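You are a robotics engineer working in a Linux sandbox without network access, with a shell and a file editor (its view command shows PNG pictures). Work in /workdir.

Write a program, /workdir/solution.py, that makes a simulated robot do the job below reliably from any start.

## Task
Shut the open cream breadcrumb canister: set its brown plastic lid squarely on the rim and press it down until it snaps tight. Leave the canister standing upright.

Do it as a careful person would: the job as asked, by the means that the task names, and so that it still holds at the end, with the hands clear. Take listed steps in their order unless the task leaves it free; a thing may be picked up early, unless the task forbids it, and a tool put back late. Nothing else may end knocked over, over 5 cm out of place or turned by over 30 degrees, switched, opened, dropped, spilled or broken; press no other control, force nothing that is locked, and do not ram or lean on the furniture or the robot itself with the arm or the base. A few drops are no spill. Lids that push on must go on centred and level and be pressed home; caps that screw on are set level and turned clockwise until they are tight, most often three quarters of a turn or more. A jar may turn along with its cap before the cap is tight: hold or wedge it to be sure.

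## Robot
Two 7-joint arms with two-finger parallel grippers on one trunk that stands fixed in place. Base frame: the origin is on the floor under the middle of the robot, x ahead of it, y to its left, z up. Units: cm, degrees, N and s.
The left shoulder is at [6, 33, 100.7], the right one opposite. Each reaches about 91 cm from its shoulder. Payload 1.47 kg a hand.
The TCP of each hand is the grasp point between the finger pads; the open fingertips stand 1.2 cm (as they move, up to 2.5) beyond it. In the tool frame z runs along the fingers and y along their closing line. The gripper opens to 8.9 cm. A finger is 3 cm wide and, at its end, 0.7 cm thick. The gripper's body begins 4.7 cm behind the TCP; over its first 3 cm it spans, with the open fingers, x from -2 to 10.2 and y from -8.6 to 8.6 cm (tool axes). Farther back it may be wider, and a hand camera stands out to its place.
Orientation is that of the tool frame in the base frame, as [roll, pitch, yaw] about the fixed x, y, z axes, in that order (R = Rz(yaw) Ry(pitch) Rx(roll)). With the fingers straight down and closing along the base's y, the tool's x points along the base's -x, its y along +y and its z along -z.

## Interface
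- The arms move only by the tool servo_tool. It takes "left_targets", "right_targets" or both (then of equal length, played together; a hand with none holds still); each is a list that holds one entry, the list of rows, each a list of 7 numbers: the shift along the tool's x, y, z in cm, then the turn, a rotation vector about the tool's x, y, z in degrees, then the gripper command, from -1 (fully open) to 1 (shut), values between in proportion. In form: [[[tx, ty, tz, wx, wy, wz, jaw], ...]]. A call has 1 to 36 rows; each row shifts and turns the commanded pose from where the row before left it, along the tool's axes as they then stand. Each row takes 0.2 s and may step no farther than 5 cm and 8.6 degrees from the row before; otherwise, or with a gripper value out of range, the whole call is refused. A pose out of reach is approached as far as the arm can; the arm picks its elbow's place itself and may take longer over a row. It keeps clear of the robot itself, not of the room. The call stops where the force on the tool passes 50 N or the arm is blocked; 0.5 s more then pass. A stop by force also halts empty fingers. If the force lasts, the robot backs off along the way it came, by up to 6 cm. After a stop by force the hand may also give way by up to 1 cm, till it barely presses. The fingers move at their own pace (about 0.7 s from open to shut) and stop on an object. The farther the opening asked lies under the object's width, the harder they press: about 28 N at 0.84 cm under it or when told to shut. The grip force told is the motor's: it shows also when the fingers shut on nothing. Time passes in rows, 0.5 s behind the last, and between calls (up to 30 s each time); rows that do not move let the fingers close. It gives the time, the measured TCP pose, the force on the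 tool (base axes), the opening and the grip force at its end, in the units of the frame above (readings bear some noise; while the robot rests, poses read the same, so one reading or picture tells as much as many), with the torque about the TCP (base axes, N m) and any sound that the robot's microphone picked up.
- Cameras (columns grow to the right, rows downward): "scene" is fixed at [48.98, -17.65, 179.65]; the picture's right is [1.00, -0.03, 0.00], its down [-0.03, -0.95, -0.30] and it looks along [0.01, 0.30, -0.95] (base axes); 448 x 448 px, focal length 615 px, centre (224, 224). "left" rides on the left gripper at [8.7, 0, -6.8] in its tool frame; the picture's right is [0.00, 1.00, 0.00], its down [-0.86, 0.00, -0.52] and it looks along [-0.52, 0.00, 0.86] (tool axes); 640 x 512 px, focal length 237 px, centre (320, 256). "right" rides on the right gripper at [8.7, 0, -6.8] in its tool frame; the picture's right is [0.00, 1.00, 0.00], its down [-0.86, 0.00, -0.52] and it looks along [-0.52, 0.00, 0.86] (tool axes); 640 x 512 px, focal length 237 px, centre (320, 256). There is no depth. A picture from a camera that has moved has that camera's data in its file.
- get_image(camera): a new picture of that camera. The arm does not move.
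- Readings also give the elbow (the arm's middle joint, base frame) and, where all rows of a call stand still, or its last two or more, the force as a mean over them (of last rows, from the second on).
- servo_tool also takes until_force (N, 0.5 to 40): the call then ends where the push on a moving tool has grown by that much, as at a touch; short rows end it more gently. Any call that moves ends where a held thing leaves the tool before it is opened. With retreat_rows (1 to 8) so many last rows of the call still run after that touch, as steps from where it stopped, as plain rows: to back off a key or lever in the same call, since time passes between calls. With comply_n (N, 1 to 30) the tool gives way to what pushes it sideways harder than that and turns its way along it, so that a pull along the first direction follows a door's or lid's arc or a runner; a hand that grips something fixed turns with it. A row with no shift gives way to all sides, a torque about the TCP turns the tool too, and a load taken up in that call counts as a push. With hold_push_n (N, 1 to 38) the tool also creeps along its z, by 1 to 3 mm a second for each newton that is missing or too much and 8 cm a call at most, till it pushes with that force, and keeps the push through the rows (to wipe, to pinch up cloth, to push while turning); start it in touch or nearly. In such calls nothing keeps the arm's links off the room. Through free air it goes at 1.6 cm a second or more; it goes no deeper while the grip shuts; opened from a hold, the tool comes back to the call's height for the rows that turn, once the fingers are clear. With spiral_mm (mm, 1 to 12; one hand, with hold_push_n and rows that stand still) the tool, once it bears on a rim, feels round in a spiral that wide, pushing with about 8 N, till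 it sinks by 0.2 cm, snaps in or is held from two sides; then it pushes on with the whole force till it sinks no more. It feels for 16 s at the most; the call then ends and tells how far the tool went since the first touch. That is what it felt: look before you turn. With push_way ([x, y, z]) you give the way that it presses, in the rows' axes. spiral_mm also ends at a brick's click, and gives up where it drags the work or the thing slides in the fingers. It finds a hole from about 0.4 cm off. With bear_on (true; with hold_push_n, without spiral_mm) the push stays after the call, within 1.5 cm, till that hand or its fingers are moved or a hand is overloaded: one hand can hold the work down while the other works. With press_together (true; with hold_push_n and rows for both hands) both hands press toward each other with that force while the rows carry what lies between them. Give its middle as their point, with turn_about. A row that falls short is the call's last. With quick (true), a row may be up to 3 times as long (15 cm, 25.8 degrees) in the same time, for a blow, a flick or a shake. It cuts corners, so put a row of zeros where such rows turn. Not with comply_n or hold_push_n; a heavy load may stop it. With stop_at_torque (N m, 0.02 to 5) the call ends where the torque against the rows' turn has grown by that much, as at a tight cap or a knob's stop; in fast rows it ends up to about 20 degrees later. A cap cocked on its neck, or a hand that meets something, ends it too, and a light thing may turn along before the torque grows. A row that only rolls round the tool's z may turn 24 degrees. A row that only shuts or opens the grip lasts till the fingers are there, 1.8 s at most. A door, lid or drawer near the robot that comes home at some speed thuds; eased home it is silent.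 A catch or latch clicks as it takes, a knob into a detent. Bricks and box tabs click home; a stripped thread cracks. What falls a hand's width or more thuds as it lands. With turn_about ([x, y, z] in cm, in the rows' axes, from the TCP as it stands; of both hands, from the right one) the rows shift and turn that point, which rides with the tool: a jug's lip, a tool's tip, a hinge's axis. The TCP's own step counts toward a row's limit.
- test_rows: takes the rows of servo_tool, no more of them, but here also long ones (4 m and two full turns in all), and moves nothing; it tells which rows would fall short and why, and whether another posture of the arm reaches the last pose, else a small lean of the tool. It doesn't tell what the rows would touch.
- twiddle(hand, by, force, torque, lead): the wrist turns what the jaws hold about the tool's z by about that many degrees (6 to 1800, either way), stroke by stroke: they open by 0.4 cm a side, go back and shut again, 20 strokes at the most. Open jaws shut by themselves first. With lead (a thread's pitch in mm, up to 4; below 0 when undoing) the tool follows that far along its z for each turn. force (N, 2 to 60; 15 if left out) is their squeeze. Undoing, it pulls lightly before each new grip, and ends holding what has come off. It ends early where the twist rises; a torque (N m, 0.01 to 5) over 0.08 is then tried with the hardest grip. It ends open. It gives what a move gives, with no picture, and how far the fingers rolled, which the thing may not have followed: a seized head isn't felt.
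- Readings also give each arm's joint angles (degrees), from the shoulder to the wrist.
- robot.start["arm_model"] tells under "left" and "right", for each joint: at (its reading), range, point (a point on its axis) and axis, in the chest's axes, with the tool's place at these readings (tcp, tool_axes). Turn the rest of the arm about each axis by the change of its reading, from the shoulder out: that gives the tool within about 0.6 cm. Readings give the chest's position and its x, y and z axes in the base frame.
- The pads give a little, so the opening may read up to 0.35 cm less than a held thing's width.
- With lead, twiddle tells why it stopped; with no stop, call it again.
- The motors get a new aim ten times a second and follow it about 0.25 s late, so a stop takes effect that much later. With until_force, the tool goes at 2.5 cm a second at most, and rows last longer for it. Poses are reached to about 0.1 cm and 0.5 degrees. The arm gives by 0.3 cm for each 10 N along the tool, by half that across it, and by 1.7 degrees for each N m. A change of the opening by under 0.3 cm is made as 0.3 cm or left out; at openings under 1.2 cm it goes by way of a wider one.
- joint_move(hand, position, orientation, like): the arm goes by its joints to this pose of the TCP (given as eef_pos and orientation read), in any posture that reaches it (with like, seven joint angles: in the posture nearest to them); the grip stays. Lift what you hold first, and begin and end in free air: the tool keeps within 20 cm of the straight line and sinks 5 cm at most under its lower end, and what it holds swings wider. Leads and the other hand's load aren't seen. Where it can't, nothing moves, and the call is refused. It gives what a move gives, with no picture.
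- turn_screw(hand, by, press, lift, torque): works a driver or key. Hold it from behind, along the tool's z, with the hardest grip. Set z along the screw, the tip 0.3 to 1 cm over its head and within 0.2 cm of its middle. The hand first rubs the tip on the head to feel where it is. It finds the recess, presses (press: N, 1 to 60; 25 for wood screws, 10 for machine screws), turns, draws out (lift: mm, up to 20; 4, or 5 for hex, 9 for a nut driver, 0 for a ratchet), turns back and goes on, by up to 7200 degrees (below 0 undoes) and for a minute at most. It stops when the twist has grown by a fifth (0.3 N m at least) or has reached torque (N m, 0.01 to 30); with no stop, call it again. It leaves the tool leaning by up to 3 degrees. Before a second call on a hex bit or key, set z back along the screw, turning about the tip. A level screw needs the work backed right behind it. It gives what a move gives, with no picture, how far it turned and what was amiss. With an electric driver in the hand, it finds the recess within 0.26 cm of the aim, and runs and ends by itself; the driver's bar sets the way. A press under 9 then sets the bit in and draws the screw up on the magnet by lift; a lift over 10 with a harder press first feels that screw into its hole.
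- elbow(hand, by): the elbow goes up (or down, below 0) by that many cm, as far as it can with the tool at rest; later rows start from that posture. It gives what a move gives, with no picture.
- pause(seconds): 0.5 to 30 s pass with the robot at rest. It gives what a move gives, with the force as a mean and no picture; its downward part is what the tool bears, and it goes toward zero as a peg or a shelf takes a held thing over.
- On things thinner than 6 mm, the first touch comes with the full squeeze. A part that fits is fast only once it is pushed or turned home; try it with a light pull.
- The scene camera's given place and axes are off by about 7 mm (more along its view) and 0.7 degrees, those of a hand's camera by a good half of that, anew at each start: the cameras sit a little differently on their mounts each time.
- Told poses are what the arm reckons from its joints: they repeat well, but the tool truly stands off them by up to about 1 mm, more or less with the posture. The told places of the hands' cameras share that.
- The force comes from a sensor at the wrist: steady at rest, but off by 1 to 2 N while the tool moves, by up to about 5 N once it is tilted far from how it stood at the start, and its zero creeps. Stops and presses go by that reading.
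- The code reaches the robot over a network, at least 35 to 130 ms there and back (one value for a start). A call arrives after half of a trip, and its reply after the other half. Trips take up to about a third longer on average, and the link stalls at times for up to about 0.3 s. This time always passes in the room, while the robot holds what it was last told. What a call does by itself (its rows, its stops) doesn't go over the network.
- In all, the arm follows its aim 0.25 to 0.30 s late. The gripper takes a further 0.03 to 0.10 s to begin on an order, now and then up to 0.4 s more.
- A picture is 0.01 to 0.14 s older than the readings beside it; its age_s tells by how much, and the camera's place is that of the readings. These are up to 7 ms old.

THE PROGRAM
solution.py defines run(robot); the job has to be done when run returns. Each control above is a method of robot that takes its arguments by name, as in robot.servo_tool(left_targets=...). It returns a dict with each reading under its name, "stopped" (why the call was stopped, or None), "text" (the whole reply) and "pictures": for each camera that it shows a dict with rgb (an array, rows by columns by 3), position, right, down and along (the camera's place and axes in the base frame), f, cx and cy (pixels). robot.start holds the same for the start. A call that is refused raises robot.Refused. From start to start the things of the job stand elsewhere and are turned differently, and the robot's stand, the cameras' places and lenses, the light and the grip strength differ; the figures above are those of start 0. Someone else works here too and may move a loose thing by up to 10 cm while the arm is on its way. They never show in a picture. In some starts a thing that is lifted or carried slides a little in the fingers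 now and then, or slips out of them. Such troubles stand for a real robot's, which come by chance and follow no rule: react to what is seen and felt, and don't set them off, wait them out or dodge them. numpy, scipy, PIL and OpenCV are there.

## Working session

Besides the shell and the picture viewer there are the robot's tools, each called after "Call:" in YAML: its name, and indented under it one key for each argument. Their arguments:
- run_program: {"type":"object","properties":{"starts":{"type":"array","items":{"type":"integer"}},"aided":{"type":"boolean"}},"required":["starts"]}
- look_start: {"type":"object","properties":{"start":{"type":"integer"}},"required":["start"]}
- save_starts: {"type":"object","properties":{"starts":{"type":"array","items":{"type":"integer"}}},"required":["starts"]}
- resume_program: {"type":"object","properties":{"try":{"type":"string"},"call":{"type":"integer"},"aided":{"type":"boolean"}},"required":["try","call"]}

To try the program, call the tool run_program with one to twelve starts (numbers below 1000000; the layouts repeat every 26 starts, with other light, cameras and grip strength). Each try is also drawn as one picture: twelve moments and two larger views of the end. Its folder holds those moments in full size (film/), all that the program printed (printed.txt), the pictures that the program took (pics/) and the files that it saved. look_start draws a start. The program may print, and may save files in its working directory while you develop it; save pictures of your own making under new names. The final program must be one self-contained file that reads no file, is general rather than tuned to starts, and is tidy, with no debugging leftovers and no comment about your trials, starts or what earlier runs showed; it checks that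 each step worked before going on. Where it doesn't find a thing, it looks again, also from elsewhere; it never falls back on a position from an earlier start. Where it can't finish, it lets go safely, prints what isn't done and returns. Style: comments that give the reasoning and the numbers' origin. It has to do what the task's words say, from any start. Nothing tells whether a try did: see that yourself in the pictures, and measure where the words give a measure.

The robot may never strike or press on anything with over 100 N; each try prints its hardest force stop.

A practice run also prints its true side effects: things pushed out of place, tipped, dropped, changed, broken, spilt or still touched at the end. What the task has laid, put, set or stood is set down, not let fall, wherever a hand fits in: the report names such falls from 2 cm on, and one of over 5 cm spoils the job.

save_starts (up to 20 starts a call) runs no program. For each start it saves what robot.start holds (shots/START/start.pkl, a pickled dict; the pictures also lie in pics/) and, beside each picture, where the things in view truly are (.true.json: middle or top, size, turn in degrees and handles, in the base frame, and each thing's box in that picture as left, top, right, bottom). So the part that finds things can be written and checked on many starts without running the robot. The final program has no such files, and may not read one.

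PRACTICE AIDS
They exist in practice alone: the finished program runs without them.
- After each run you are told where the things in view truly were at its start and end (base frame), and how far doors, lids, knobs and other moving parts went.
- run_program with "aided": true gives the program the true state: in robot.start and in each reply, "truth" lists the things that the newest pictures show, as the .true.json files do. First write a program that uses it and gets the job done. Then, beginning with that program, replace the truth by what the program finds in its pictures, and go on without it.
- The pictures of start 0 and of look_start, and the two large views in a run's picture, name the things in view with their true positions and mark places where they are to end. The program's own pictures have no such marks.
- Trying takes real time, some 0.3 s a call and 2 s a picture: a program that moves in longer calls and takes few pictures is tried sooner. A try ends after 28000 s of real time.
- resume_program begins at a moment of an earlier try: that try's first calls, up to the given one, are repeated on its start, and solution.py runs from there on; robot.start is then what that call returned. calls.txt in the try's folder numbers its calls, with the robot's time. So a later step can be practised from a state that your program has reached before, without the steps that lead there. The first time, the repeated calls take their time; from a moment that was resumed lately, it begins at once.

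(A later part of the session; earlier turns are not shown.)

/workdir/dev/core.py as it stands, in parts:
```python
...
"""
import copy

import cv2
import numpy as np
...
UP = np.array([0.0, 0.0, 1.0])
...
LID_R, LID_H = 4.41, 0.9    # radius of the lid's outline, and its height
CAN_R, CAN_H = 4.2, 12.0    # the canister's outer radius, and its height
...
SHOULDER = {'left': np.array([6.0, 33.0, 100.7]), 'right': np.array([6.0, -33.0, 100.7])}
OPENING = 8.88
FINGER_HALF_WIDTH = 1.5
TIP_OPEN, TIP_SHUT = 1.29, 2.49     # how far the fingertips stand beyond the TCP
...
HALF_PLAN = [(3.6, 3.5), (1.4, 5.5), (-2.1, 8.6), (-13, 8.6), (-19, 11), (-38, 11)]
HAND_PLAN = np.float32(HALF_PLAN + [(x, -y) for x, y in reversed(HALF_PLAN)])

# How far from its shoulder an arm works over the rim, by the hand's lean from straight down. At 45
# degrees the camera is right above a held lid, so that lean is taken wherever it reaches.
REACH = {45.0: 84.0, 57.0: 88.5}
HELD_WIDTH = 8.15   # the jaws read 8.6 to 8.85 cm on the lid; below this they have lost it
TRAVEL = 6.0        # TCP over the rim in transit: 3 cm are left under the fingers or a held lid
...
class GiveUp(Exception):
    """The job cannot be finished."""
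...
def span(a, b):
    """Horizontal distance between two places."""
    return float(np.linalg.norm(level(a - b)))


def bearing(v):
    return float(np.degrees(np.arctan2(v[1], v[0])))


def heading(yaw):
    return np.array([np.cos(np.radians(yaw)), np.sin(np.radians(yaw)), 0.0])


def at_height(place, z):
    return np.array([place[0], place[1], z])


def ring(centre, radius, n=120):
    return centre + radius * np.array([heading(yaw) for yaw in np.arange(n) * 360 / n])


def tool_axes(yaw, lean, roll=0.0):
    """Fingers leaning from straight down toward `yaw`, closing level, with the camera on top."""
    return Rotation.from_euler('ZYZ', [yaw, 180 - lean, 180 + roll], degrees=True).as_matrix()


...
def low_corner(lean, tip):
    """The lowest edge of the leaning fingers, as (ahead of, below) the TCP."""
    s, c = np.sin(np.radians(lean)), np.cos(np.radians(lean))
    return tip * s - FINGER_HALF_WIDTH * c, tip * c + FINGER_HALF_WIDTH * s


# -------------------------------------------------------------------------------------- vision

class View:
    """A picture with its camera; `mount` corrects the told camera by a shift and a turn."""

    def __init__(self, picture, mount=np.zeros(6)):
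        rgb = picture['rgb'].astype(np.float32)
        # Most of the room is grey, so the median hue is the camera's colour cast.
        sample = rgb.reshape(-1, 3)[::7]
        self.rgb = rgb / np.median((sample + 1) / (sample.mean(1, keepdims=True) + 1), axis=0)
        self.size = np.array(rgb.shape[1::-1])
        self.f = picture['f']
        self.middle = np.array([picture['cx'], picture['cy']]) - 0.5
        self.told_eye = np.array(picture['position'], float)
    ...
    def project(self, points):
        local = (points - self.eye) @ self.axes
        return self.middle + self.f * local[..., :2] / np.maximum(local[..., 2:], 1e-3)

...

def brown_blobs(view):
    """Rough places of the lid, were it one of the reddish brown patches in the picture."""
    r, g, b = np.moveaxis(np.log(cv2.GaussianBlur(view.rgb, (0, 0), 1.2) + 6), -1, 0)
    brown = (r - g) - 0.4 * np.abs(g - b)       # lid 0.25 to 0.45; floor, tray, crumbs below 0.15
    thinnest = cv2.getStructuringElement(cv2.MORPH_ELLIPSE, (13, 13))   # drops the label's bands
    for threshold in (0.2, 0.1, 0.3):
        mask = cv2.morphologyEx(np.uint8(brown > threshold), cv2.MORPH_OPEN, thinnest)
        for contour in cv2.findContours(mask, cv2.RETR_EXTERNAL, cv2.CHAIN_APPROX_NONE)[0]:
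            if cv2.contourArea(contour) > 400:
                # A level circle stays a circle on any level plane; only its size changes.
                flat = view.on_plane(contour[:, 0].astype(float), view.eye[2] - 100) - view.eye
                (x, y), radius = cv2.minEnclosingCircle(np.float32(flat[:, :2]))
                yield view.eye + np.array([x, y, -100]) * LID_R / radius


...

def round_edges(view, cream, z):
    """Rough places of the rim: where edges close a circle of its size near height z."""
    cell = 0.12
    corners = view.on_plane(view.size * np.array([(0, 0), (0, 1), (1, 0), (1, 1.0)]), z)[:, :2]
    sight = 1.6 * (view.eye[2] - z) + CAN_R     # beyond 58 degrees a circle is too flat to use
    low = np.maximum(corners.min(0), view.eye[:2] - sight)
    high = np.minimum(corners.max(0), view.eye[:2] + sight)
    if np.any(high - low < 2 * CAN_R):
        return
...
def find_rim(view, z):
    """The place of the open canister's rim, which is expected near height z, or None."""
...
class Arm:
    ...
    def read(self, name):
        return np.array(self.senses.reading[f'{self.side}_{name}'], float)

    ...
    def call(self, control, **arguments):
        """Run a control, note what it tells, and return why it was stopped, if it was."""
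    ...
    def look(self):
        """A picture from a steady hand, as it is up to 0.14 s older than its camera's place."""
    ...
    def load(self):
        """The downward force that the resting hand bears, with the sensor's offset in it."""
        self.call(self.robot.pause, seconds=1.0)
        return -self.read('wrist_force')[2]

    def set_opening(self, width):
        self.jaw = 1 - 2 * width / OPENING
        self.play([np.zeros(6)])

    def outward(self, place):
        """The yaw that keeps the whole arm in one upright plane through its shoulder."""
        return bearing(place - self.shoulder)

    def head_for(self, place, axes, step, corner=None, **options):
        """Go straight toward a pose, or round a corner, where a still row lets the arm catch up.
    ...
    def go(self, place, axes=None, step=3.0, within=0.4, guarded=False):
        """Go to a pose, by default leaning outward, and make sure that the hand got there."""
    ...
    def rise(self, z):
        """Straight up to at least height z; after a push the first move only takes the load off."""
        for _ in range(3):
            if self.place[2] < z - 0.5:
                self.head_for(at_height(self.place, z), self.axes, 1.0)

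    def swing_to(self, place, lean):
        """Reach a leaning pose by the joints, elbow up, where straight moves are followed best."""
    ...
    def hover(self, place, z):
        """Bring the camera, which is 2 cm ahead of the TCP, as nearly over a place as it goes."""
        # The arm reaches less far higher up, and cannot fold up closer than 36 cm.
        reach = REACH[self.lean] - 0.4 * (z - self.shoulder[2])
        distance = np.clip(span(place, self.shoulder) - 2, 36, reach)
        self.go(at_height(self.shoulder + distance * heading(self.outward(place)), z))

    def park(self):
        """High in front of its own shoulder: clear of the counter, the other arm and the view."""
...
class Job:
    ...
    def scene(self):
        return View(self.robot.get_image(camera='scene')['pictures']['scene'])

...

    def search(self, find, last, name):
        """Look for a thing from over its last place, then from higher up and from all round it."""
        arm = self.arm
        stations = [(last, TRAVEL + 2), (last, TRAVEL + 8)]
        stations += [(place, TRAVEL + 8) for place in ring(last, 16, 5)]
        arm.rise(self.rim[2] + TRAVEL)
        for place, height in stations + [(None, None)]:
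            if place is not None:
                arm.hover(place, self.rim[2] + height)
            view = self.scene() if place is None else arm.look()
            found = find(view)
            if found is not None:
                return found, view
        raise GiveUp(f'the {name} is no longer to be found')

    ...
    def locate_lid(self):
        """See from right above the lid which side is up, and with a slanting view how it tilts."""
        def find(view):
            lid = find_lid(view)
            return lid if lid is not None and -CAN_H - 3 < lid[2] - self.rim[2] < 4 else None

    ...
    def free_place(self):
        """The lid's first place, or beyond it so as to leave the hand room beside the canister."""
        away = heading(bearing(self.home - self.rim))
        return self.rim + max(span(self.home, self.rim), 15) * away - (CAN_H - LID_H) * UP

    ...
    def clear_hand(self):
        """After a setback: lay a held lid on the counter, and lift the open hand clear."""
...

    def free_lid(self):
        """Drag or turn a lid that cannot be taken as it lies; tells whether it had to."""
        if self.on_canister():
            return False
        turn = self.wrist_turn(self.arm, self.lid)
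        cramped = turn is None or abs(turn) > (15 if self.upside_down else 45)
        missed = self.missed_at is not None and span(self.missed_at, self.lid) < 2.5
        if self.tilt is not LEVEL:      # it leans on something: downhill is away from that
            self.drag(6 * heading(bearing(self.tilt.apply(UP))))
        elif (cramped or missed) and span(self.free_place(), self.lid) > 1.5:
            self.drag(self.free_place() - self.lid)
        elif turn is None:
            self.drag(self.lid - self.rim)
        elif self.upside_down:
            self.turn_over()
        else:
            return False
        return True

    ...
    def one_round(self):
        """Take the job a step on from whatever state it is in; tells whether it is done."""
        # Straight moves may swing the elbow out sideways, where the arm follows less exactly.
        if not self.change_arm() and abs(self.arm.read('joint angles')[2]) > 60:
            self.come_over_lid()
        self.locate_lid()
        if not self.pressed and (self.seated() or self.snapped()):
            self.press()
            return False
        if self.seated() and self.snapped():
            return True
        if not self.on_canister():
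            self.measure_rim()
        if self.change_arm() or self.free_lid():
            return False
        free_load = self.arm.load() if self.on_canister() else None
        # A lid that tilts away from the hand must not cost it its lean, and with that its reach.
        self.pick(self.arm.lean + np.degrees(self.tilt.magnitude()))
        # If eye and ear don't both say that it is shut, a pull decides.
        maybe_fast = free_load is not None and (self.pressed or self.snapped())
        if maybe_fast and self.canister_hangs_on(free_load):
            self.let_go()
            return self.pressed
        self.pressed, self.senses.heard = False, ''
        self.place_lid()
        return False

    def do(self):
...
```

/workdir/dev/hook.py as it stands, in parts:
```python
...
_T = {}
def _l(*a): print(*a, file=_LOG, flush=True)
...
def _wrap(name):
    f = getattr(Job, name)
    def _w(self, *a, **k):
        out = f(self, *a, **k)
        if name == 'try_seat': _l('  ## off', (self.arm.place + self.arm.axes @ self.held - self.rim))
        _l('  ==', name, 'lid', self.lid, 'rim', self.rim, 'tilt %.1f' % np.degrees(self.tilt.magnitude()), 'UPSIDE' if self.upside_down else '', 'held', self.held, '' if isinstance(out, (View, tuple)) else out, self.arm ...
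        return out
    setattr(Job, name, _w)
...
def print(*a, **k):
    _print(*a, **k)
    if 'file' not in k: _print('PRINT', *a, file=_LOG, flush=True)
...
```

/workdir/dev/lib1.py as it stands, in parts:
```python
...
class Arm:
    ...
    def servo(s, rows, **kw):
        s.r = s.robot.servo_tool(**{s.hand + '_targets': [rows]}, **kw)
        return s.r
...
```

View /workdir/runs/047_start22/film.png

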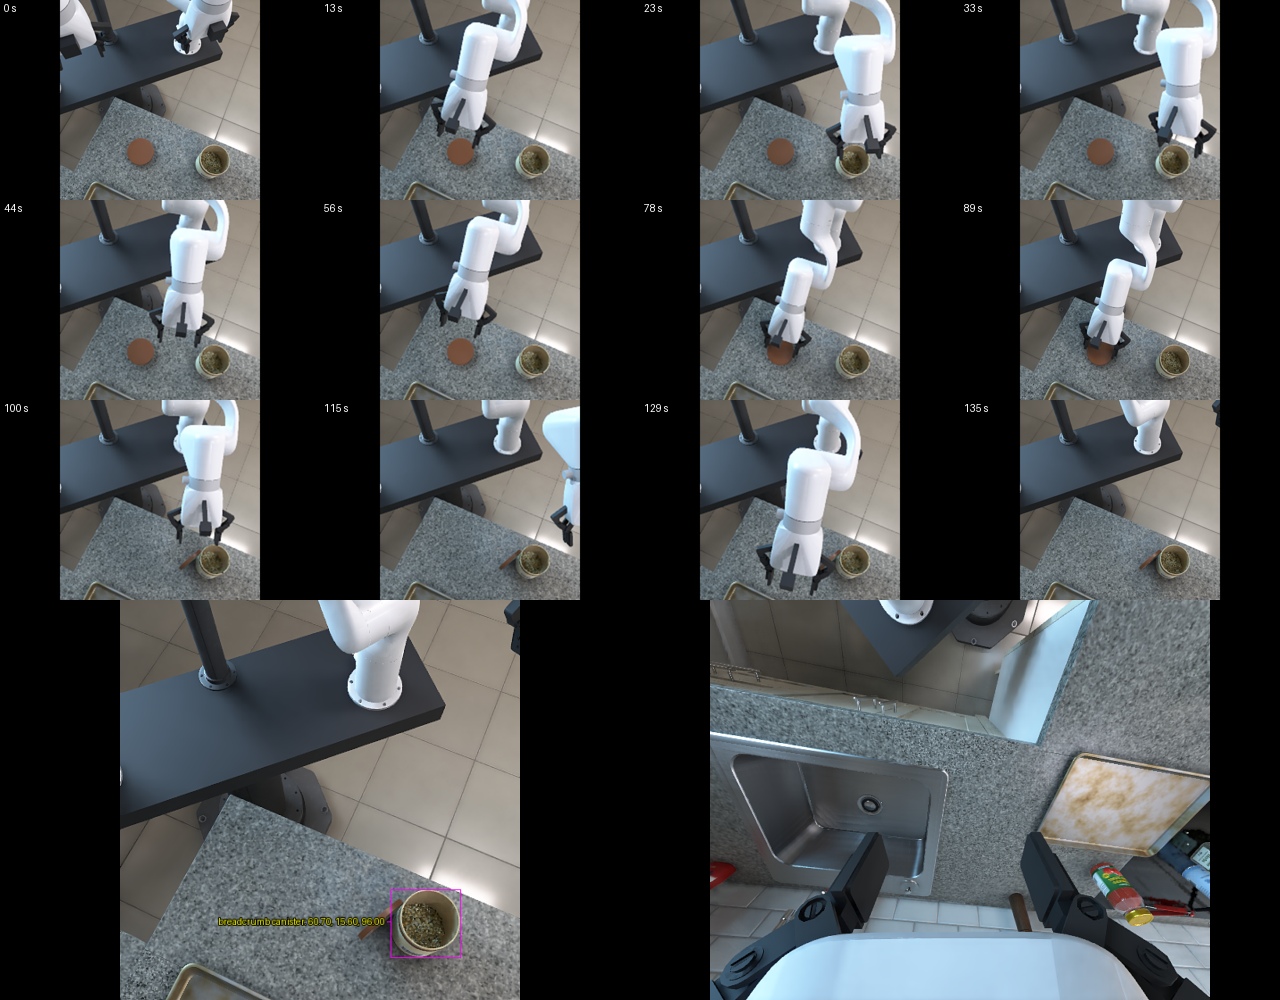

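```bash
cd /workdir && ls runs/047_start22/pics | grep png | tr '\n' ' '; sed -n 55,100p runs/047_start22/calls.txt | tr '\n' ';'; cat runs/047_start22/printed.txt
```

```text
000_left.png 000_right.png 000_scene.png 007_left.png 011_left.png 017_left.png 022_left.png 027_left.png 032_left.png 037_left.png 042_left.png 047_left.png 052_left.png 059_left.png 064_left.png 071_left.png 073_scene.png 083_left.png 088_left.png 092_left.png 097_left.png 101_left.png 106_left.png 111_left.png 113_scene.png 55 86.3 s servo_tool;56 87.4 s pause;57 87.5 s get_image;58 88.6 s pause;59 89.0 s get_image;60 92.6 s servo_tool;61 95.0 s servo_tool;62 96.1 s servo_tool;63 98.9 s servo_tool;64 100.2 s servo_tool;65 101.9 s servo_tool;66 103.0 s pause;67 103.0 s get_image;68 104.2 s pause;69 105.3 s servo_tool;70 106.4 s pause;71 106.5 s get_image;72 107.6 s pause;73 109.6 s servo_tool;74 110.7 s pause;75 110.8 s get_image;76 111.9 s pause;77 114.8 s servo_tool;78 116.0 s pause;79 116.2 s get_image;80 117.3 s pause;81 119.6 s servo_tool;82 120.7 s pause;83 120.8 s get_image;84 121.9 s pause;85 124.0 s servo_tool;86 125.1 s pause;87 125.2 s get_image;88 126.3 s pause;89 128.6 s servo_tool;90 129.8 s pause;91 129.9 s get_image;92 131.1 s pause;93 131.9 s get_image;94 132.8 s servo_tool;95 135.0 s joint_move;Starting over, as the lid has slipped out of the fingers.
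Not done: the canister is not shut, as the lid is no longer to be found.
```

```bash
cd /workdir && python - <<'E'
from PIL import Image
ims=[Image.open(f'runs/047_start22/pics/{n}_left.png').convert('RGB') for n in ('083','088','092','097','101','106','111')]
W=Image.new('RGB',(1920,1536))
for i,m in enumerate(ims): W.paste(m,((i%3)*640,(i//3)*512))
W.paste(Image.open('runs/047_start22/pics/113_scene.png').convert('RGB'),(640,1024))
W.resize((1600,1280)).save('/tmp/v1.png')
E
```

```text
(no output)
```

View /tmp/v1.png

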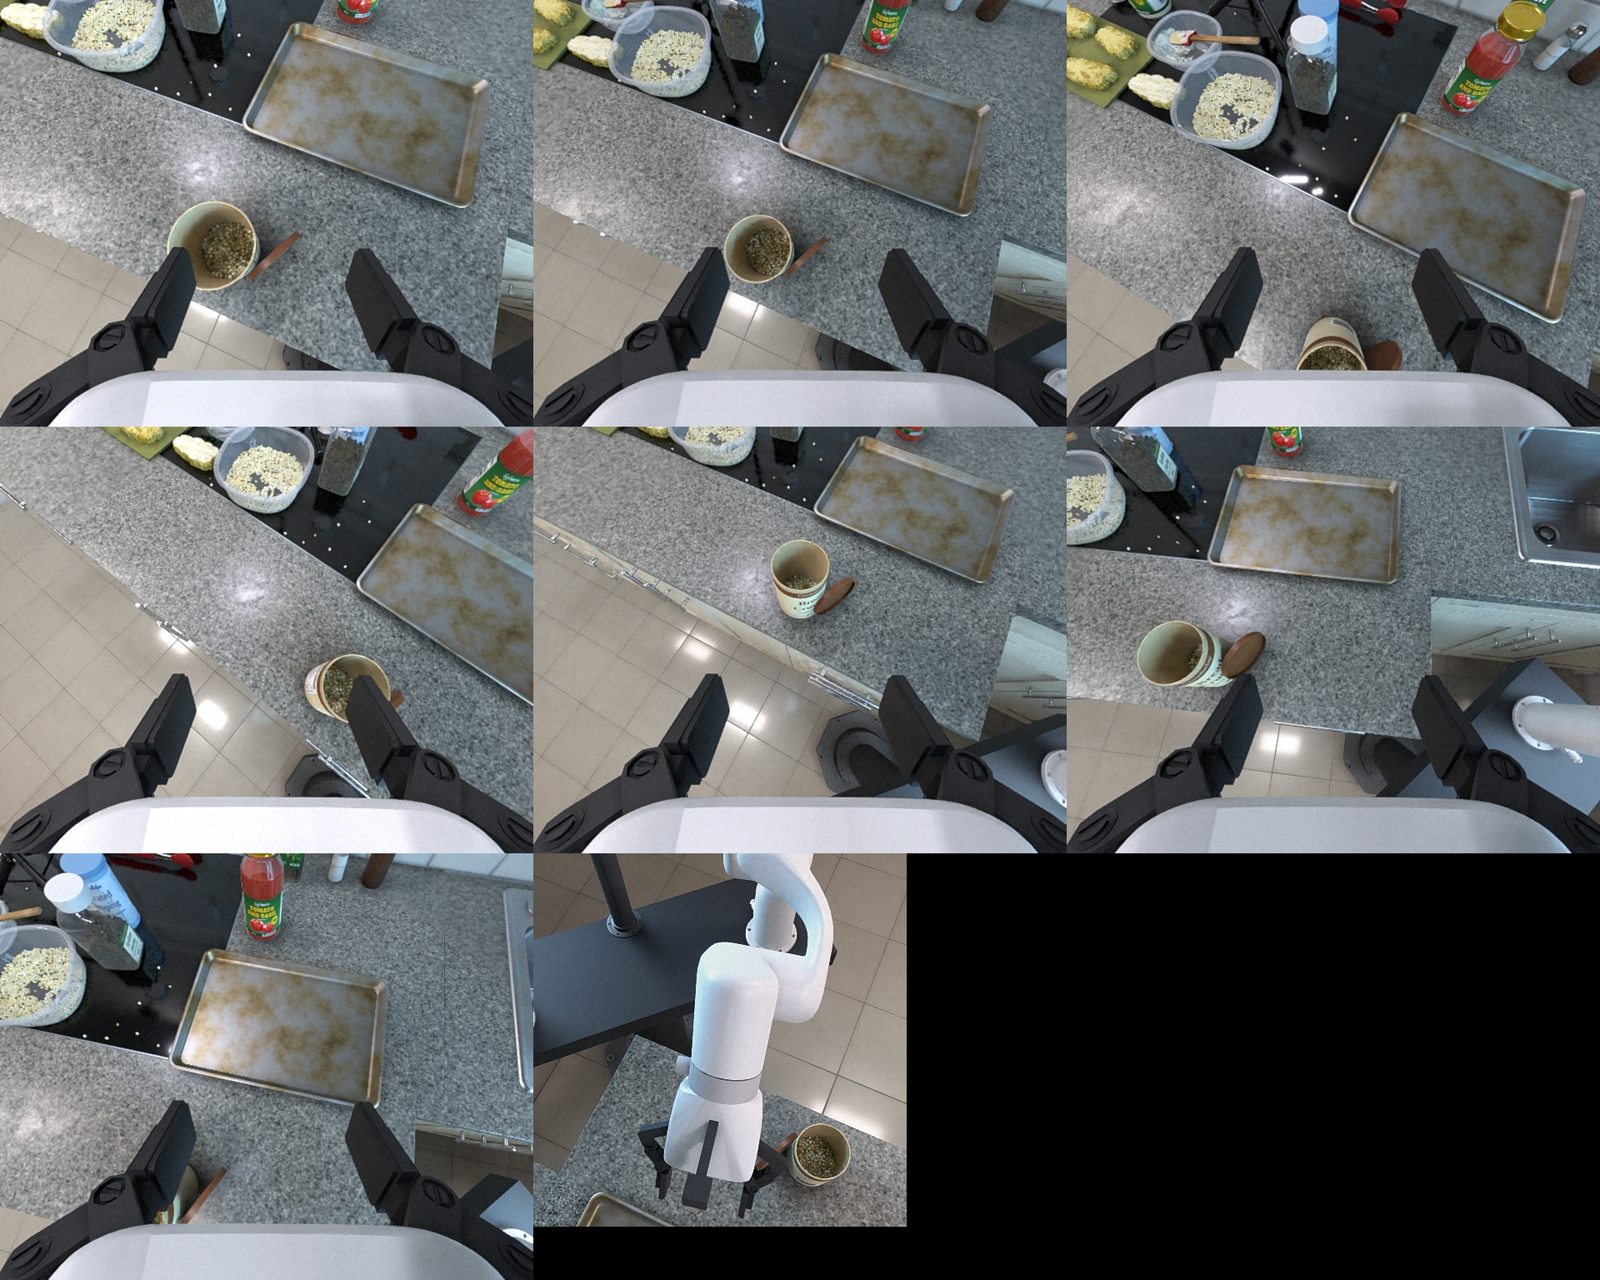

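```bash
cd /workdir && for f in runs/*/log.txt; do awk -v F=$f '/PRINT.*slipped/{s=1; next} s&&/IMG/&&/true lid/{sub(/.*true lid/,""); print F, $0; s=0}' $f; done | sed 's/runs.//; s/.log.txt//' | cut -c1-110; ls runs | wc -l
```

```text
027_start26  [59.2 -3.7 90.9  0. ] rim [ 67.5  14.9 102.    0. ]
027_start27  [ 74.2   0.   90.9 180. ] rim [ 84.4   6.6 102.    0. ]
027_start27  [ 74.4  -0.2  90.9 180. ] rim [ 84.4   6.6 102.    0. ]
027_start29  [47.3 -5.1 90.9  0. ] rim [ 53.3   2.8 102.    0. ]
027_start31  [62.  -1.  90.9  0. ] rim [ 72.1  14.5 102.    0. ]
027_start33  [ 56.6 -11.4  90.9   0. ] rim [ 66.4  -8.5 102.    0. ]
028_start62  [66.1 12.1 90.9  0. ] rim [ 72.7  21.1 102.    0. ]
028_start62  [66.2 12.3 90.9  0. ] rim [ 72.7  21.1 102.    0. ]
028_start62  [70.7 11.5 90.9  0. ] rim [ 72.7  21.1 102.    0. ]
028_start62  [66.7  8.7 90.9  0. ] rim [ 72.7  21.1 102.    0. ]
028_start62  [ 73.1  20.6 102.8   7. ] rim [ 72.7  21.1 102.    0. ]
037_start62  [55.4  3.1 90.9  0. ] rim [ 72.7  21.1 102.    0. ]
040_start27  [ 52.3 -14.3  90.9   0. ] rim [ 84.4   6.6 102.    0. ]
040_start27  [ 53.5 -15.6  90.9   0. ] rim [ 84.4   6.6 102.    0. ]
040_start33  [ 66.3  -8.2 102.7   5. ] rim [ 66.4  -8.5 102.    0. ]
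040_start83  [66.1  1.9 90.9  0. ] rim [ 72.1  14.5 102.    0. ]
044_start112  [ 52.3 -14.3  90.9   0. ] rim [ 63.8   6.7 102.    0. ]
044_start116  [ 66.1  -14.8   91.89  13.  ] rim [ 69.3  -2.1 102.    0. ]
046_start90  [ 66.2 -12.5  90.9   0. ] rim [ 69.3  -2.1 102.    0. ]
046_start90  [ 64.8 -14.4  90.9   0. ] rim [ 69.3  -2.1 102.    0. ]
170
```

```bash
cd /workdir && cat > dev/x17.py <<'E'
def _run(robot):
    J = Job(robot); L, R = J.arms
    L.park(); R.park()
    R.swing_to(np.array([58., -15, 122]), 45); R.set_opening(0)
    import pickle; out = []
    for lean, roll in ((75, 0), (75, 80), (45, 0)):
        R.go(np.array([62., -12, 124]), tool_axes(R.outward(np.array([62., -12, 124])), lean, roll))
        R.call(robot.pause, seconds=0.5)
        out.append((R.place, R.axes, robot.get_image(camera='scene')['pictures']['scene']))
    out.append((R.place, R.axes, robot.get_image(camera='right')['pictures']['right']))
    pickle.dump(out, open('shape.pkl', 'wb'))
E
cat dev/core.py dev/hook.py dev/x17.py > solution.py
```

```text
(no output)
```

Call:
run_program:
  starts: [0]
  aided: true

```text
start 0: the program ran to its end; ended at 23 s after 14 calls; force stops 0; side effects: none; picture: runs/048_start0/film.png
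truly, at the start (base frame, cm): breadcrumb canister middle [67.5, 14.9, 96.0], turned 174.0 degrees; breadcrumb canister lid middle [55.9, -10.6, 90.4], turned -135.0 degrees
truly, at the end (base frame, cm): breadcrumb canister middle [67.5, 14.9, 96.0], turned 174.0 degrees; breadcrumb canister lid middle [55.9, -10.6, 90.4], turned -135.0 degrees; baking tray middle [82.4, -23.0, 90.9], turned -135.0 degrees
truly, parts that move: top right drawer unit drawer slides from 0 (shut) to 475 (open) mm: 0 at the start, 0 to 0 on the way, 0 at the end
```

```bash
cd /workdir && cp dev/core_v5.py solution.py && python - <<'E'
import pickle,sys,numpy as np,cv2
sys.path.insert(0,'dev')
from core import *
out=pickle.load(open('runs/048_start0/shape.pkl','rb'))
ims=[]
for k,(p,A,pic) in enumerate(out[:2]):
    v=View(pic)
    # resample in the tool's plane: k=0 (y,z), k=1 (x,z); 25 px/cm
    a,z=np.meshgrid(np.arange(-12,12,0.04),np.arange(6,-22,-0.04))
    loc=np.dstack([0*a,a,z]) if k==0 else np.dstack([a,0*a,z])
    px=np.float32(v.project(p+loc@A.T))
    im=cv2.remap(pic['rgb'],px,None,cv2.INTER_CUBIC)
    im=np.uint8(255*(im/255.)**0.6)
    for g in range(-12,13,2): cv2.line(im,(int((g+12)*25),0),(int((g+12)*25),699),(255,255,0) if g else (255,0,0),1)
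    for g in range(6,-23,-2): cv2.line(im,(0,int((6-g)*25)),(599,int((6-g)*25)),(255,255,0) if g else (255,0,0),1)
    ims.append(im)
cv2.imwrite('/tmp/v1.png',np.hstack(ims)[...,::-1])
E
```

```text
(no output)
```

View /tmp/v1.png

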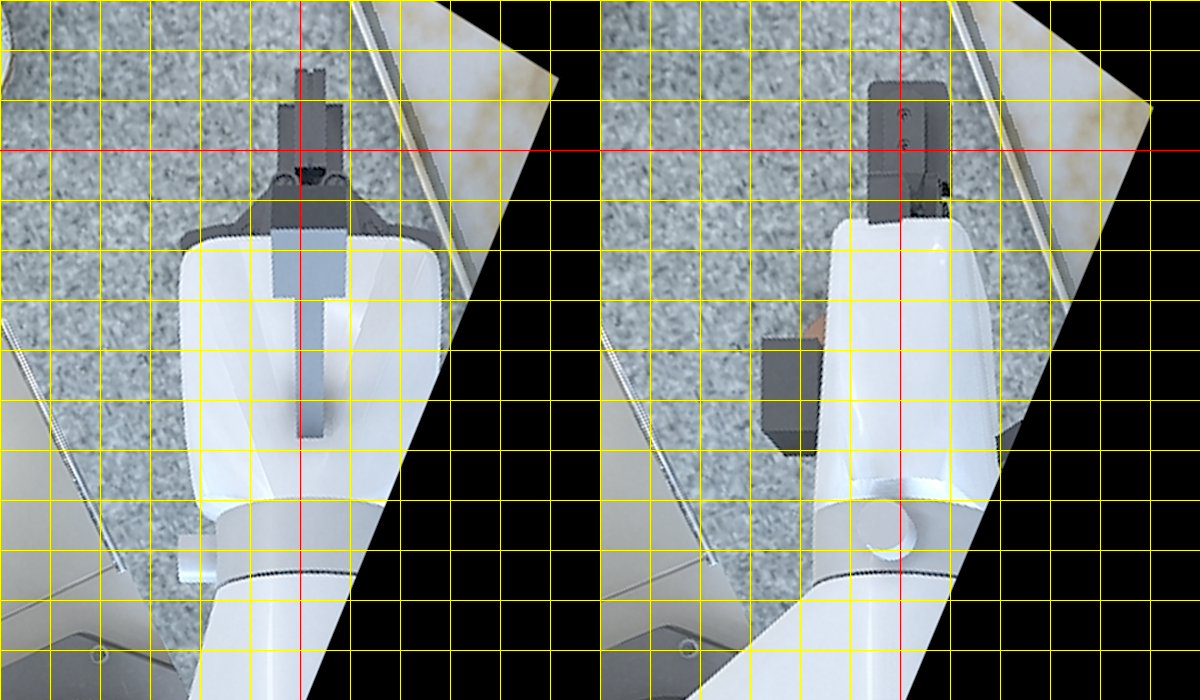

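```bash
cd /workdir && python - <<'E'
s=open('dev/core.py').read()
def rep(old,new):
    global s
    assert s.count(old)==1, old
    s=s.replace(old,new)
rep('''HAND_PLAN = np.float32(HALF_PLAN + [(x, -y) for x, y in reversed(HALF_PLAN)])
''','''HAND_PLAN = np.float32(HALF_PLAN + [(x, -y) for x, y in reversed(HALF_PLAN)])
# The shut hand as the scene camera shows it: half its sizes along the tool's x and y, by the
# distance behind its fingertips.
SHUT_HAND = {0: (1.6, 0.7), 1: (1.6, 1.4), 4: (1.6, 1.5), 6: (2.7, 5.3), 10: (5.5, 5.3)}
''')
rep('''    return tip * s - FINGER_HALF_WIDTH * c, tip * c + FINGER_HALF_WIDTH * s

''','''    return tip * s - FINGER_HALF_WIDTH * c, tip * c + FINGER_HALF_WIDTH * s


def shut_hand(axes):
    """Points that fill the first 15 cm of the shut hand, counted from between its fingertips."""
    x, y, back = np.mgrid[-1:1:5j, -1:1:9j, 0:15].reshape(3, -1)
    half_x, half_y = (np.interp(back, list(SHUT_HAND), sizes) for sizes in zip(*SHUT_HAND.values()))
    return np.column_stack([x * half_x, y * half_y, -back]) @ axes.T


def room(points, tops):
    """The least horizontal distance from points to such tops as they don't pass 0.5 cm over."""
    x, y, z = (points.reshape(-1, 1, 3) - tops).T
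    return np.min(np.hypot(x, y), where=z < 0.5, initial=np.inf)

''')
rep('''def brown_blobs(view):
    """Rough places of the lid, were it one of the reddish brown patches in the picture."""
    r, g, b = np.moveaxis(np.log(cv2.GaussianBlur(view.rgb, (0, 0), 1.2) + 6), -1, 0)
    brown = (r - g) - 0.4 * np.abs(g - b)       # lid 0.25 to 0.45; floor, tray, crumbs below 0.15
''','''def brownness(view):
    """0.25 to 0.45 on the lid; below 0.15 on the floor, the tray and the crumbs."""
    r, g, b = np.moveaxis(np.log(cv2.GaussianBlur(view.rgb, (0, 0), 1.2) + 6), -1, 0)
    return (r - g) - 0.4 * np.abs(g - b)


def brown_blobs(view):
    """Rough places of the lid, were it one of the reddish brown patches in the picture."""
    brown = brownness(view)
''')
rep('''def round_edges(view, cream, z):''','''def brown_share(views, points, rim):
    """For each point, the share of a hand's pictures that see it as brown, of those that see it."""
    brown, seen = np.zeros((2, len(points)))
    for view in views:
        pixels = view.project(points)
        u, v = np.clip(np.round(pixels), 0, view.size - 1).astype(int).T
        # The gripper's body fills the foot of the picture, and the fingers its lower corners.
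        x, y = ((pixels - view.middle) / view.f).T
        clear = (y < 0.7) & ((y < 0.12) | (np.abs(x) < 0.33)) & (np.maximum(abs(x), -y) < 1)
        for part in np.linspace(0, 1, 5):   # on its way up to the rim's height, the ray is free
            climb = part * (rim[2] - points[:, 2:]) / (view.eye[2] - points[:, 2:])
            passing = points + climb * (view.eye - points) - rim
            clear &= np.hypot(passing[:, 0], passing[:, 1]) > CAN_R
        brown += clear * (brownness(view)[v, u] > 0.15)
        seen += clear
    return brown / np.maximum(seen, 3)


def find_standing_lid(views, near, rim):
    """The middle and the tilt of a lid on edge, or None: a disc that is brown in all views."""
    cell, counter = 0.3, at_height(near, rim[2] - CAN_H)
    grid = counter + cell * np.moveaxis(np.mgrid[-80:80, -80:80, 0:31], 0, -1)
    brown = brown_share(views, grid.reshape(-1, 3), rim).reshape(grid.shape[:3])
    disc = np.vstack([ring(np.zeros(3), LID_R - 0.4, 16), ring(np.zeros(3), LID_R / 2, 6)])
    best, best_score = None, 0.7
    for yaw in range(0, 360, 10):
        for slope in range(30, 91, 10):
            tilt = Rotation.from_euler('ZY', [yaw, slope], degrees=True)
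            height = LID_R * np.sin(np.radians(slope)) + LID_H / 2 * np.cos(np.radians(slope))
            cells = np.round((tilt.apply(disc) + height * UP) / cell).astype(int)
            scores = np.mean([np.roll(brown[..., k], (-i, -j), (0, 1)) for i, j, k in cells], 0)
            if scores.max() > best_score:
                spot = grid[np.unravel_index(scores.argmax(), scores.shape)][0]
                best, best_score = (spot + height * UP, tilt), scores.max()
    return best


def round_edges(view, cream, z):''')
rep('''    def search(self, find, last, name):
        """Look for a thing from over its last place, then from higher up and from all round it."""
        arm = self.arm
        stations = [(last, TRAVEL + 2), (last, TRAVEL + 8)]
        stations += [(place, TRAVEL + 8) for place in ring(last, 16, 5)]
        arm.rise(self.rim[2] + TRAVEL)
        for place, height in stations + [(None, None)]:
            if place is not None:
                arm.hover(place, self.rim[2] + height)
            view = self.scene() if place is None else arm.look()
            found = find(view)
''','''    def views_of(self, last):
        """The hand's from over a place, from higher up and from all round it; last the scene."""
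        arm = self.arm
        arm.rise(self.rim[2] + TRAVEL)
        for place, higher in [(last, 2), (last, 8), *((place, 8) for place in ring(last, 16, 5))]:
            arm.hover(place, self.rim[2] + TRAVEL + higher)
            yield arm.look()
        yield self.scene()

    def search(self, find, last, name):
        for view in self.views_of(last):
            found = find(view)
''')
rep('''    def free_lid(self):''','''    def toppling_strokes(self, tilt):
        """Level strokes of the fingertips through the standing lid's edge, each with its merit.

        Best is one that meets it high and square, with a straight wrist, toward the free place.
        """
        edge = self.lid + tilt.apply(ring(np.zeros(3), LID_R, 36))
        aims = self.lid + tilt.apply(ring(np.zeros(3), LID_R - 0.8, 12))
        for turn in range(-45, 46, 15):
            yaw = self.arm.outward(self.lid) + turn
            hand = shut_hand(tool_axes(yaw, self.arm.lean))
            for aim in aims[aims[:, 2] > self.lid[2] - 0.1]:
                for way in ring(np.zeros(3), 1, 18):
                    path = aim + np.arange(-3.5, 7)[:, None] * way
                    if (way @ (self.lid - self.rim) > 0 and room(path[0] + hand, edge) > 1
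                            and room(path[:, None] + hand, self.rim) > CAN_R + 0.6):
                        square = abs(way @ heading(bearing(tilt.apply(UP))))
                        merit = square * (aim[2] - self.rim[2] + CAN_H) - 0.02 * abs(turn)
                        yield merit - 0.1 * span(path[-1], self.free_place()), yaw, path

    def topple(self):
        """Look for a lid that stands on edge, and push it over; tells whether there was one."""
        arm = self.arm
        views = list(self.views_of(self.lid))[:-1]
        rims = [rim for rim in (find_rim(view, self.rim[2]) for view in views) if rim is not None]
        if rims:
            self.rim = at_height(np.median(rims, axis=0), self.rim[2])
        found = find_standing_lid(views, self.lid, self.rim)
        if found is None:
            return False
        self.lid, tilt = found
        strokes = sorted(self.toppling_strokes(tilt), key=lambda stroke: stroke[0])
        if not strokes:
            raise GiveUp('the lid stands where no hand gets at it')
        _, yaw, path = strokes[-1]
        axes = tool_axes(yaw, arm.lean)
        start, end = path[[0, -1]] - TIP_SHUT * axes[:, 2]
        arm.go(at_height(start, self.rim[2] + TRAVEL), axes)
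        arm.set_opening(0)
        arm.go(start, axes, step=1.0, within=0.2, guarded=True)
        arm.head_for(end, axes, 0.3, until_force=3)
        self.lid = at_height(path[-2], self.rim[2] - CAN_H + LID_H)
        arm.rise(self.rim[2] + TRAVEL)
        arm.set_opening(OPENING)
        return True

    def free_lid(self):''')
rep('''        self.locate_lid()
        if not self.pressed and''','''        try:
            self.locate_lid()
        except (Setback, GiveUp):
            if self.topple():
                return False
            raise
        if not self.pressed and''')
open('dev/core.py','w').write(s)
E
awk 'length>100{print FILENAME": "FNR": "length}' dev/core.py
cat > dev/t_stand.py <<'E'
import sys,json,time,numpy as np,cv2
sys.path.insert(0,'dev')
from core import *
from PIL import Image
def load(f):
    d=json.load(open(f+'.json')); d['rgb']=np.array(Image.open(f+'.png').convert('RGB')); return d
views=[View(load(f'runs/047_start22/pics/{n}_left')) for n in ('083','088','092','097','101','106','111')]
rims=[r for r in (find_rim(v,102) for v in views) if r is not None]; print(np.round(rims,2))
rim=np.median(rims,0)
t=time.time(); f=find_standing_lid(views,np.array([59.,11,104]),rim); print(time.time()-t, f and (f[0], f[1].apply(UP)))
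W=np.zeros((1536,1920,3),np.uint8)
for i,(v,n) in enumerate(zip(views,('083','088','092','097','101','106','111'))):
    im=cv2.imread(f'runs/047_start22/pics/{n}_left.png')
    im[brownness(v)>0.15]=im[brownness(v)>0.15]//2+np.uint8([0,0,120])
    if f:
        for p in v.project(f[0]+f[1].apply(ring(np.zeros(3),LID_R,36))): cv2.circle(im,tuple(int(round(c)) for c in p),1,(0,255,0),-1)
    W[(i//3)*512:(i//3+1)*512,(i%3)*640:(i%3+1)*640]=im
cv2.imwrite('/tmp/v1.png',cv2.resize(W,(1600,1280),interpolation=cv2.INTER_AREA))
class A: lean=45.; outward=staticmethod(lambda p: bearing(p-SHOULDER['left']))
J=Job.__new__(Job); J.arm=A; J.rim=rim; J.lid=f[0]; J.home=np.array([48.8,-3.5,90.9])
t=time.time(); S=sorted(J.toppling_strokes(f[1]),key=lambda s:-s[0]); print(time.time()-t,len(S))
for m,y,p in S[:5]: print(round(m,2),round(y),p[0].round(1),p[-1].round(1))
E
python dev/t_stand.py
```

```text
[[ 60.89  15.21 102.16]
 [ 60.89  15.19 102.17]
 [ 60.86  15.31 102.2 ]
 [ 60.84  15.14 102.12]
 [ 60.86  15.08 102.15]]
12.705855131149292 (array([57.5       ,  9.8       , 94.56949739]), array([9.39692621e-01, 3.42020143e-01, 1.66533454e-16]))
0.8401286602020264 2
1.77 6 [54.8 12.  98.2] [62.5  5.6 98.2]
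1.47 21 [54.8 12.  98.2] [62.5  5.6 98.2]
```

View /tmp/v1.png

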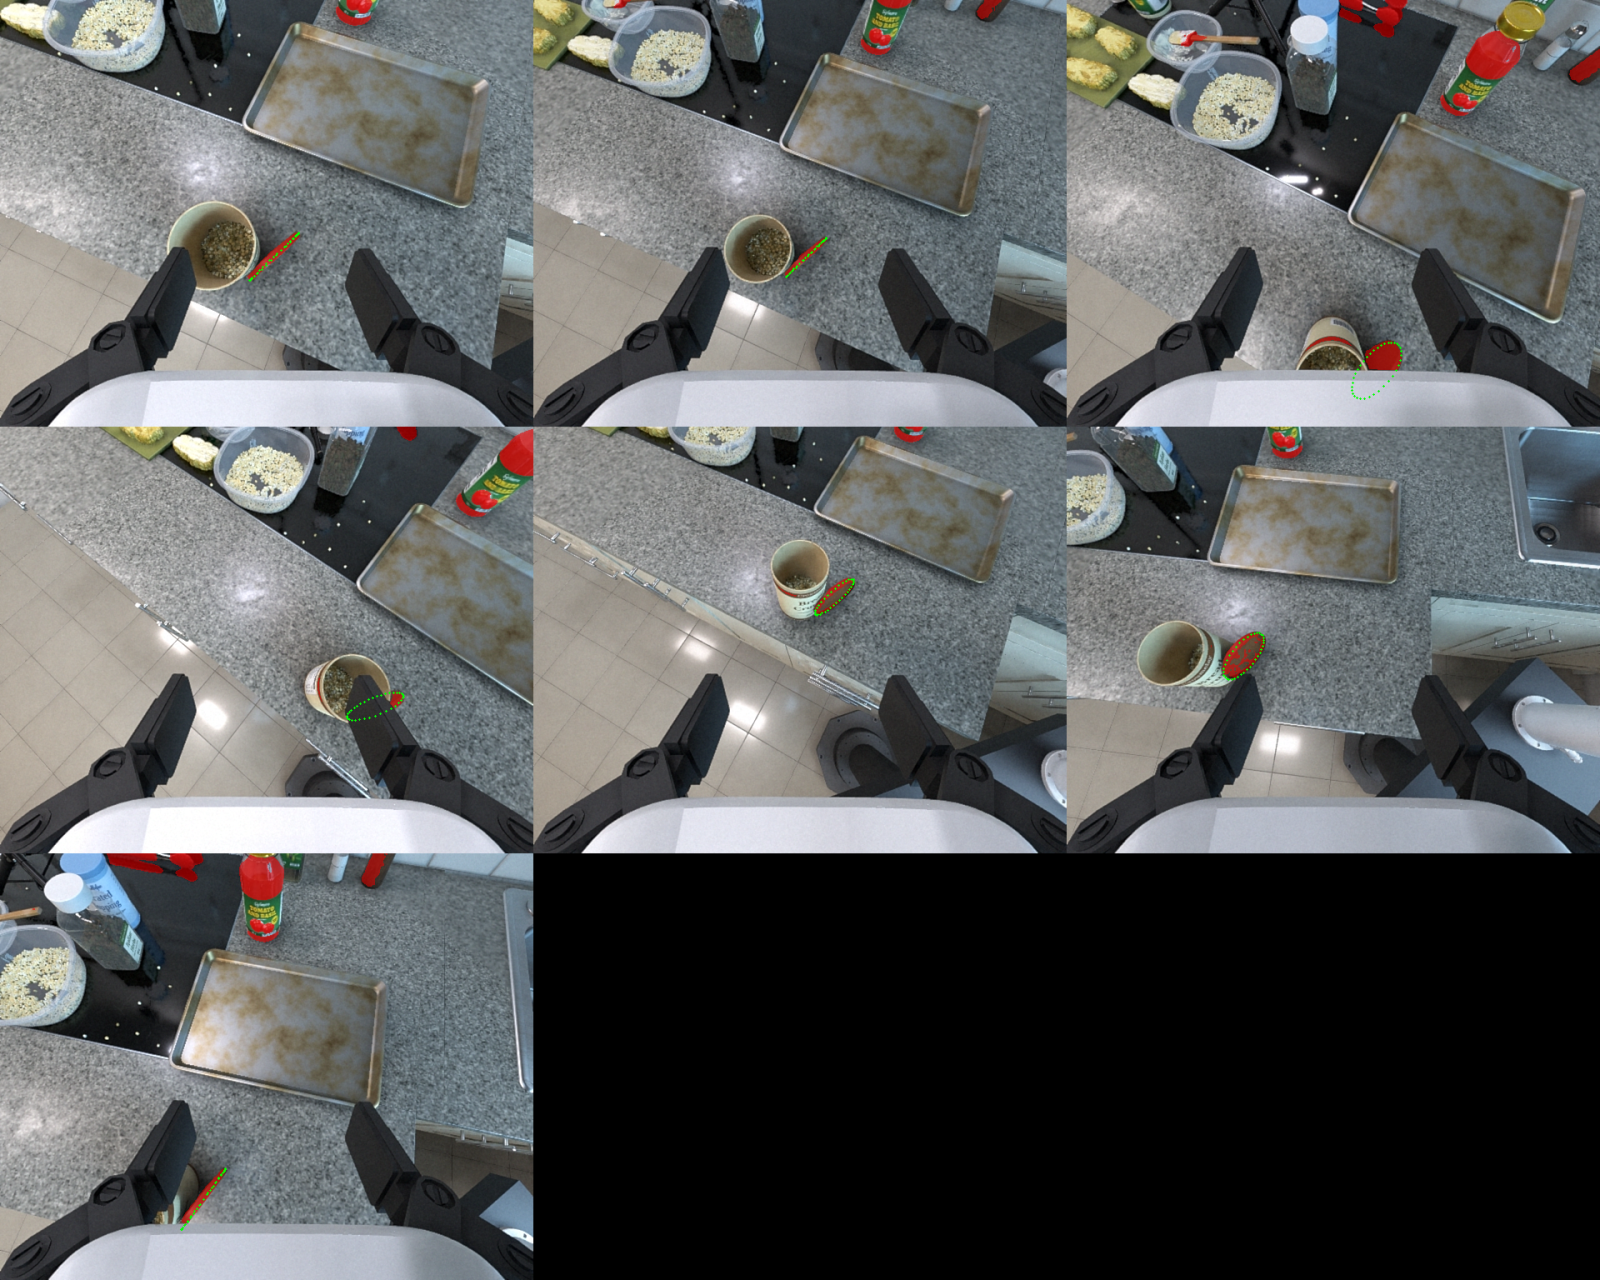

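```bash
cd /workdir && python - <<'E'
s=open('dev/core.py').read()
def rep(old,new):
    global s
    assert s.count(old)==1, old
    s=s.replace(old,new)
a=s.index('    def toppling_strokes(self, tilt):'); b=s.index('    def topple(self):')
s=s[:a]+'''    def toppling_strokes(self, tilt):
        """Level strokes of the shut fingertips through the standing lid, each with its merit.

        They start clear of the lid, keep clear of the canister and don't push toward it. Best
        is one that meets the lid high and square, with a straight wrist, and leaves it room.
        """
        edge = self.lid + tilt.apply(ring(np.zeros(3), LID_R, 36))
        aims = self.lid + tilt.apply(ring(np.zeros(3), LID_R - 0.5, 18))
        aims = aims[aims[:, 2] > self.lid[2] - 1]
        ways = [way for way in ring(np.zeros(3), 1, 18) if way @ (self.lid - self.rim) > 0]
        normal, free = heading(bearing(tilt.apply(UP))), self.free_place()
        for turn, aim, way in itertools.product(range(-45, 46, 15), aims, ways):
            yaw = self.arm.outward(self.lid) + turn
            hand = aim + shut_hand(tool_axes(yaw, self.arm.lean))
            run_up = next((k for k in range(2, 8) if room(hand - k * way, edge) > 1), None)
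            if run_up is None:
                continue
            shifts = np.arange(-run_up, 7)[:, None] * way
            if room(hand + shifts[:, None], self.rim) > CAN_R + 0.6:
                landing = self.lid + np.copysign(LID_R, way @ normal) * normal
                merit = abs(way @ normal) * (aim[2] - free[2]) - 0.02 * abs(turn)
                merit += min(span(landing, self.rim), LID_R + CAN_R) - 0.1 * span(landing, free)
                yield merit, yaw, aim + shifts

'''+s[b:]
rep('import copy\n','import copy\nimport itertools\n')
rep('''    grid = counter + cell * np.moveaxis(np.mgrid[-80:80, -80:80, 0:31], 0, -1)
    brown = brown_share(views, grid.reshape(-1, 3), rim).reshape(grid.shape[:3])
''','''    grid = counter + cell * np.mgrid[-80:80, -80:80, 0:31].T
    brown = np.float32(brown_share(views, grid.reshape(-1, 3), rim)).reshape(grid.shape[:3])
''')
rep('''            scores = np.mean([np.roll(brown[..., k], (-i, -j), (0, 1)) for i, j, k in cells], 0)
            if scores.max() > best_score:
                spot = grid[np.unravel_index(scores.argmax(), scores.shape)][0]
''','''            scores = sum(np.roll(brown[k], (-j, -i), (0, 1)) for i, j, k in cells) / len(cells)
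            if scores.max() > best_score:
                spot = grid[0].reshape(-1, 3)[scores.argmax()]
''')
open('dev/core.py','w').write(s)
E
awk 'length>100{print FILENAME": "FNR": "length}' dev/core.py; python dev/t_stand.py
cat > dev/x18.py <<'E'
# resume from a standing lid
def _run(robot):
    J = Job(robot)
    J.rim = np.array([60.7, 15.6, 102.0]); J.lid = np.array([59., 11., 104.]); J.home = np.array([48.8, -3.5, 90.9])
    J.arms[0].leaning = True; J.arm = J.arms[0]
    J.survey = lambda: None
    try: J.do(); _l('EV done', _T)
    except GiveUp as e: _l('EV giveup', e)
    J.clear_hand(); J.arm.park()
E
cat >> dev/hook.py <<'E'
_wrap('topple')
_fsl = find_standing_lid
def find_standing_lid(*a):
    r = _fsl(*a); _l('  == standing', r and (r[0], r[1].apply(UP)), 'true', _T.get('lid')); return r
E
cat dev/core.py dev/hook.py dev/x18.py > solution.py
```

```text
[[ 60.89  15.21 102.16]
 [ 60.89  15.19 102.17]
 [ 60.86  15.31 102.2 ]
 [ 60.84  15.14 102.12]
 [ 60.86  15.08 102.15]]
10.205727338790894 (array([57.5       ,  9.8       , 94.56949739]), array([-9.39692621e-01, -3.42020143e-01,  1.70002901e-16]))
6.786987543106079 24
12.56 21 [63.4  7.4 97.6] [52.4  7.4 97.6]
12.13 21 [62.2  8.1 98.5] [51.9 11.9 98.5]
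11.95 21 [62.7  6.8 98.2] [52.3 10.6 98.2]
11.73 6 [63.1  5.7 97.6] [52.7  9.5 97.6]
11.43 21 [63.1  5.7 97.6] [52.7  9.5 97.6]
```

Call:
resume_program:
  try: "047_start22"
  call: 64
  aided: true

```text
start 22: the program ran to its end; ended at 386 s after 205 calls; force stops 0; side effects: none; picture: runs/049_start22/film.png
truly, at the start (base frame, cm): breadcrumb canister middle [60.7, 15.6, 96.0], turned -77.0 degrees; breadcrumb canister lid middle [48.8, -3.5, 90.4], turned -135.0 degrees
truly, at the end (base frame, cm): breadcrumb canister middle [60.8, 15.7, 96.0], turned -77.0 degrees; breadcrumb canister lid middle [60.8, 15.7, 101.9], turned -147.0 degrees
truly, parts that move: top right drawer unit drawer slides from 0 (shut) to 475 (open) mm: 0 at the start, 0 to 0 on the way, 0 at the end; second right drawer unit drawer slides from 0 (shut) to 475 (open) mm: 0 at the start, 0 to 0 on the way, 0 at the end; third right drawer unit drawer slides from 0 (shut) to 475 (open) mm: 0 at the start, 0 to 0 on the way, 0 at the end
```

```bash
cd /workdir && cat > dev/sm4.sh <<'E'
for d in "$@"; do echo "=== $d"; grep -E "PRINT|== drag|== turn|== standing|== topple|EV|locate_lid IMG|topple servo.*until|== locate|Trace|Error" $d/log.txt | sed -E 's/ rim .*tilt/ tilt/; s/ held.*//; s/ q \[[^]]*\]//; s/array//g; s/ +/ /g' | cut -c1-170; done
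E
bash dev/sm4.sh runs/049_start22
```

```text
=== runs/049_start22
 == standing (([57.8 , 9.8 , 94.41]), ([-0.94, -0.34, 0. ])) true [57.5 10.3 94.4 90. ]
61 topple servo l n9 {'until_f': 8.0} [62.01 6.82 99.24] [-179.7 -45.1 20.8] F [ 1.1 -1.3 1.2] w 0.0 t 190.2 
62 topple servo l n36 {'until_f': 3} [51.29 6.92 99.01] [-179.8 -45.2 20.3] F [ 1.1 -1.3 1.3] w 0.0 t 198.0 
63 topple servo l n1 {'until_f': 3} [51.02 6.96 98.98] [-179.7 -45.2 20.3] F [ 1. -1.2 1.2] w 0.0 t 198.8 
 == topple lid [53.66 7.44 90.9 ] tilt 0.0 
72 locate_lid IMG left true lid [53.6 8.9 90.9 0. ] rim [ 60.7 15.6 102. 0. ]
 == locate_lid lid [53.74 8.51 91.09] tilt 0.0 
107 locate_lid IMG right true lid [53.6 8.9 90.9 0. ] rim [ 60.7 15.6 102. 0. ]
 == locate_lid lid [53.47 9.44 90.3 ] tilt 0.0 
185 locate_lid IMG right true lid [ 60.8 15.6 102.5 0. ] rim [ 60.7 15.6 102. 0. ]
 == locate_lid lid [ 60.82 15.69 102.41] tilt 0.3 
201 locate_lid IMG right true lid [ 60.8 15.7 102.4 0. ] rim [ 60.8 15.7 102. 0. ]
 == locate_lid lid [ 60.82 15.73 102.31] tilt 0.5 
EV done {'rim': ([ 60.8, 15.7, 102. , 0. ]), 'lid': ([ 60.8, 15.7, 102.4, 0. ])}
```

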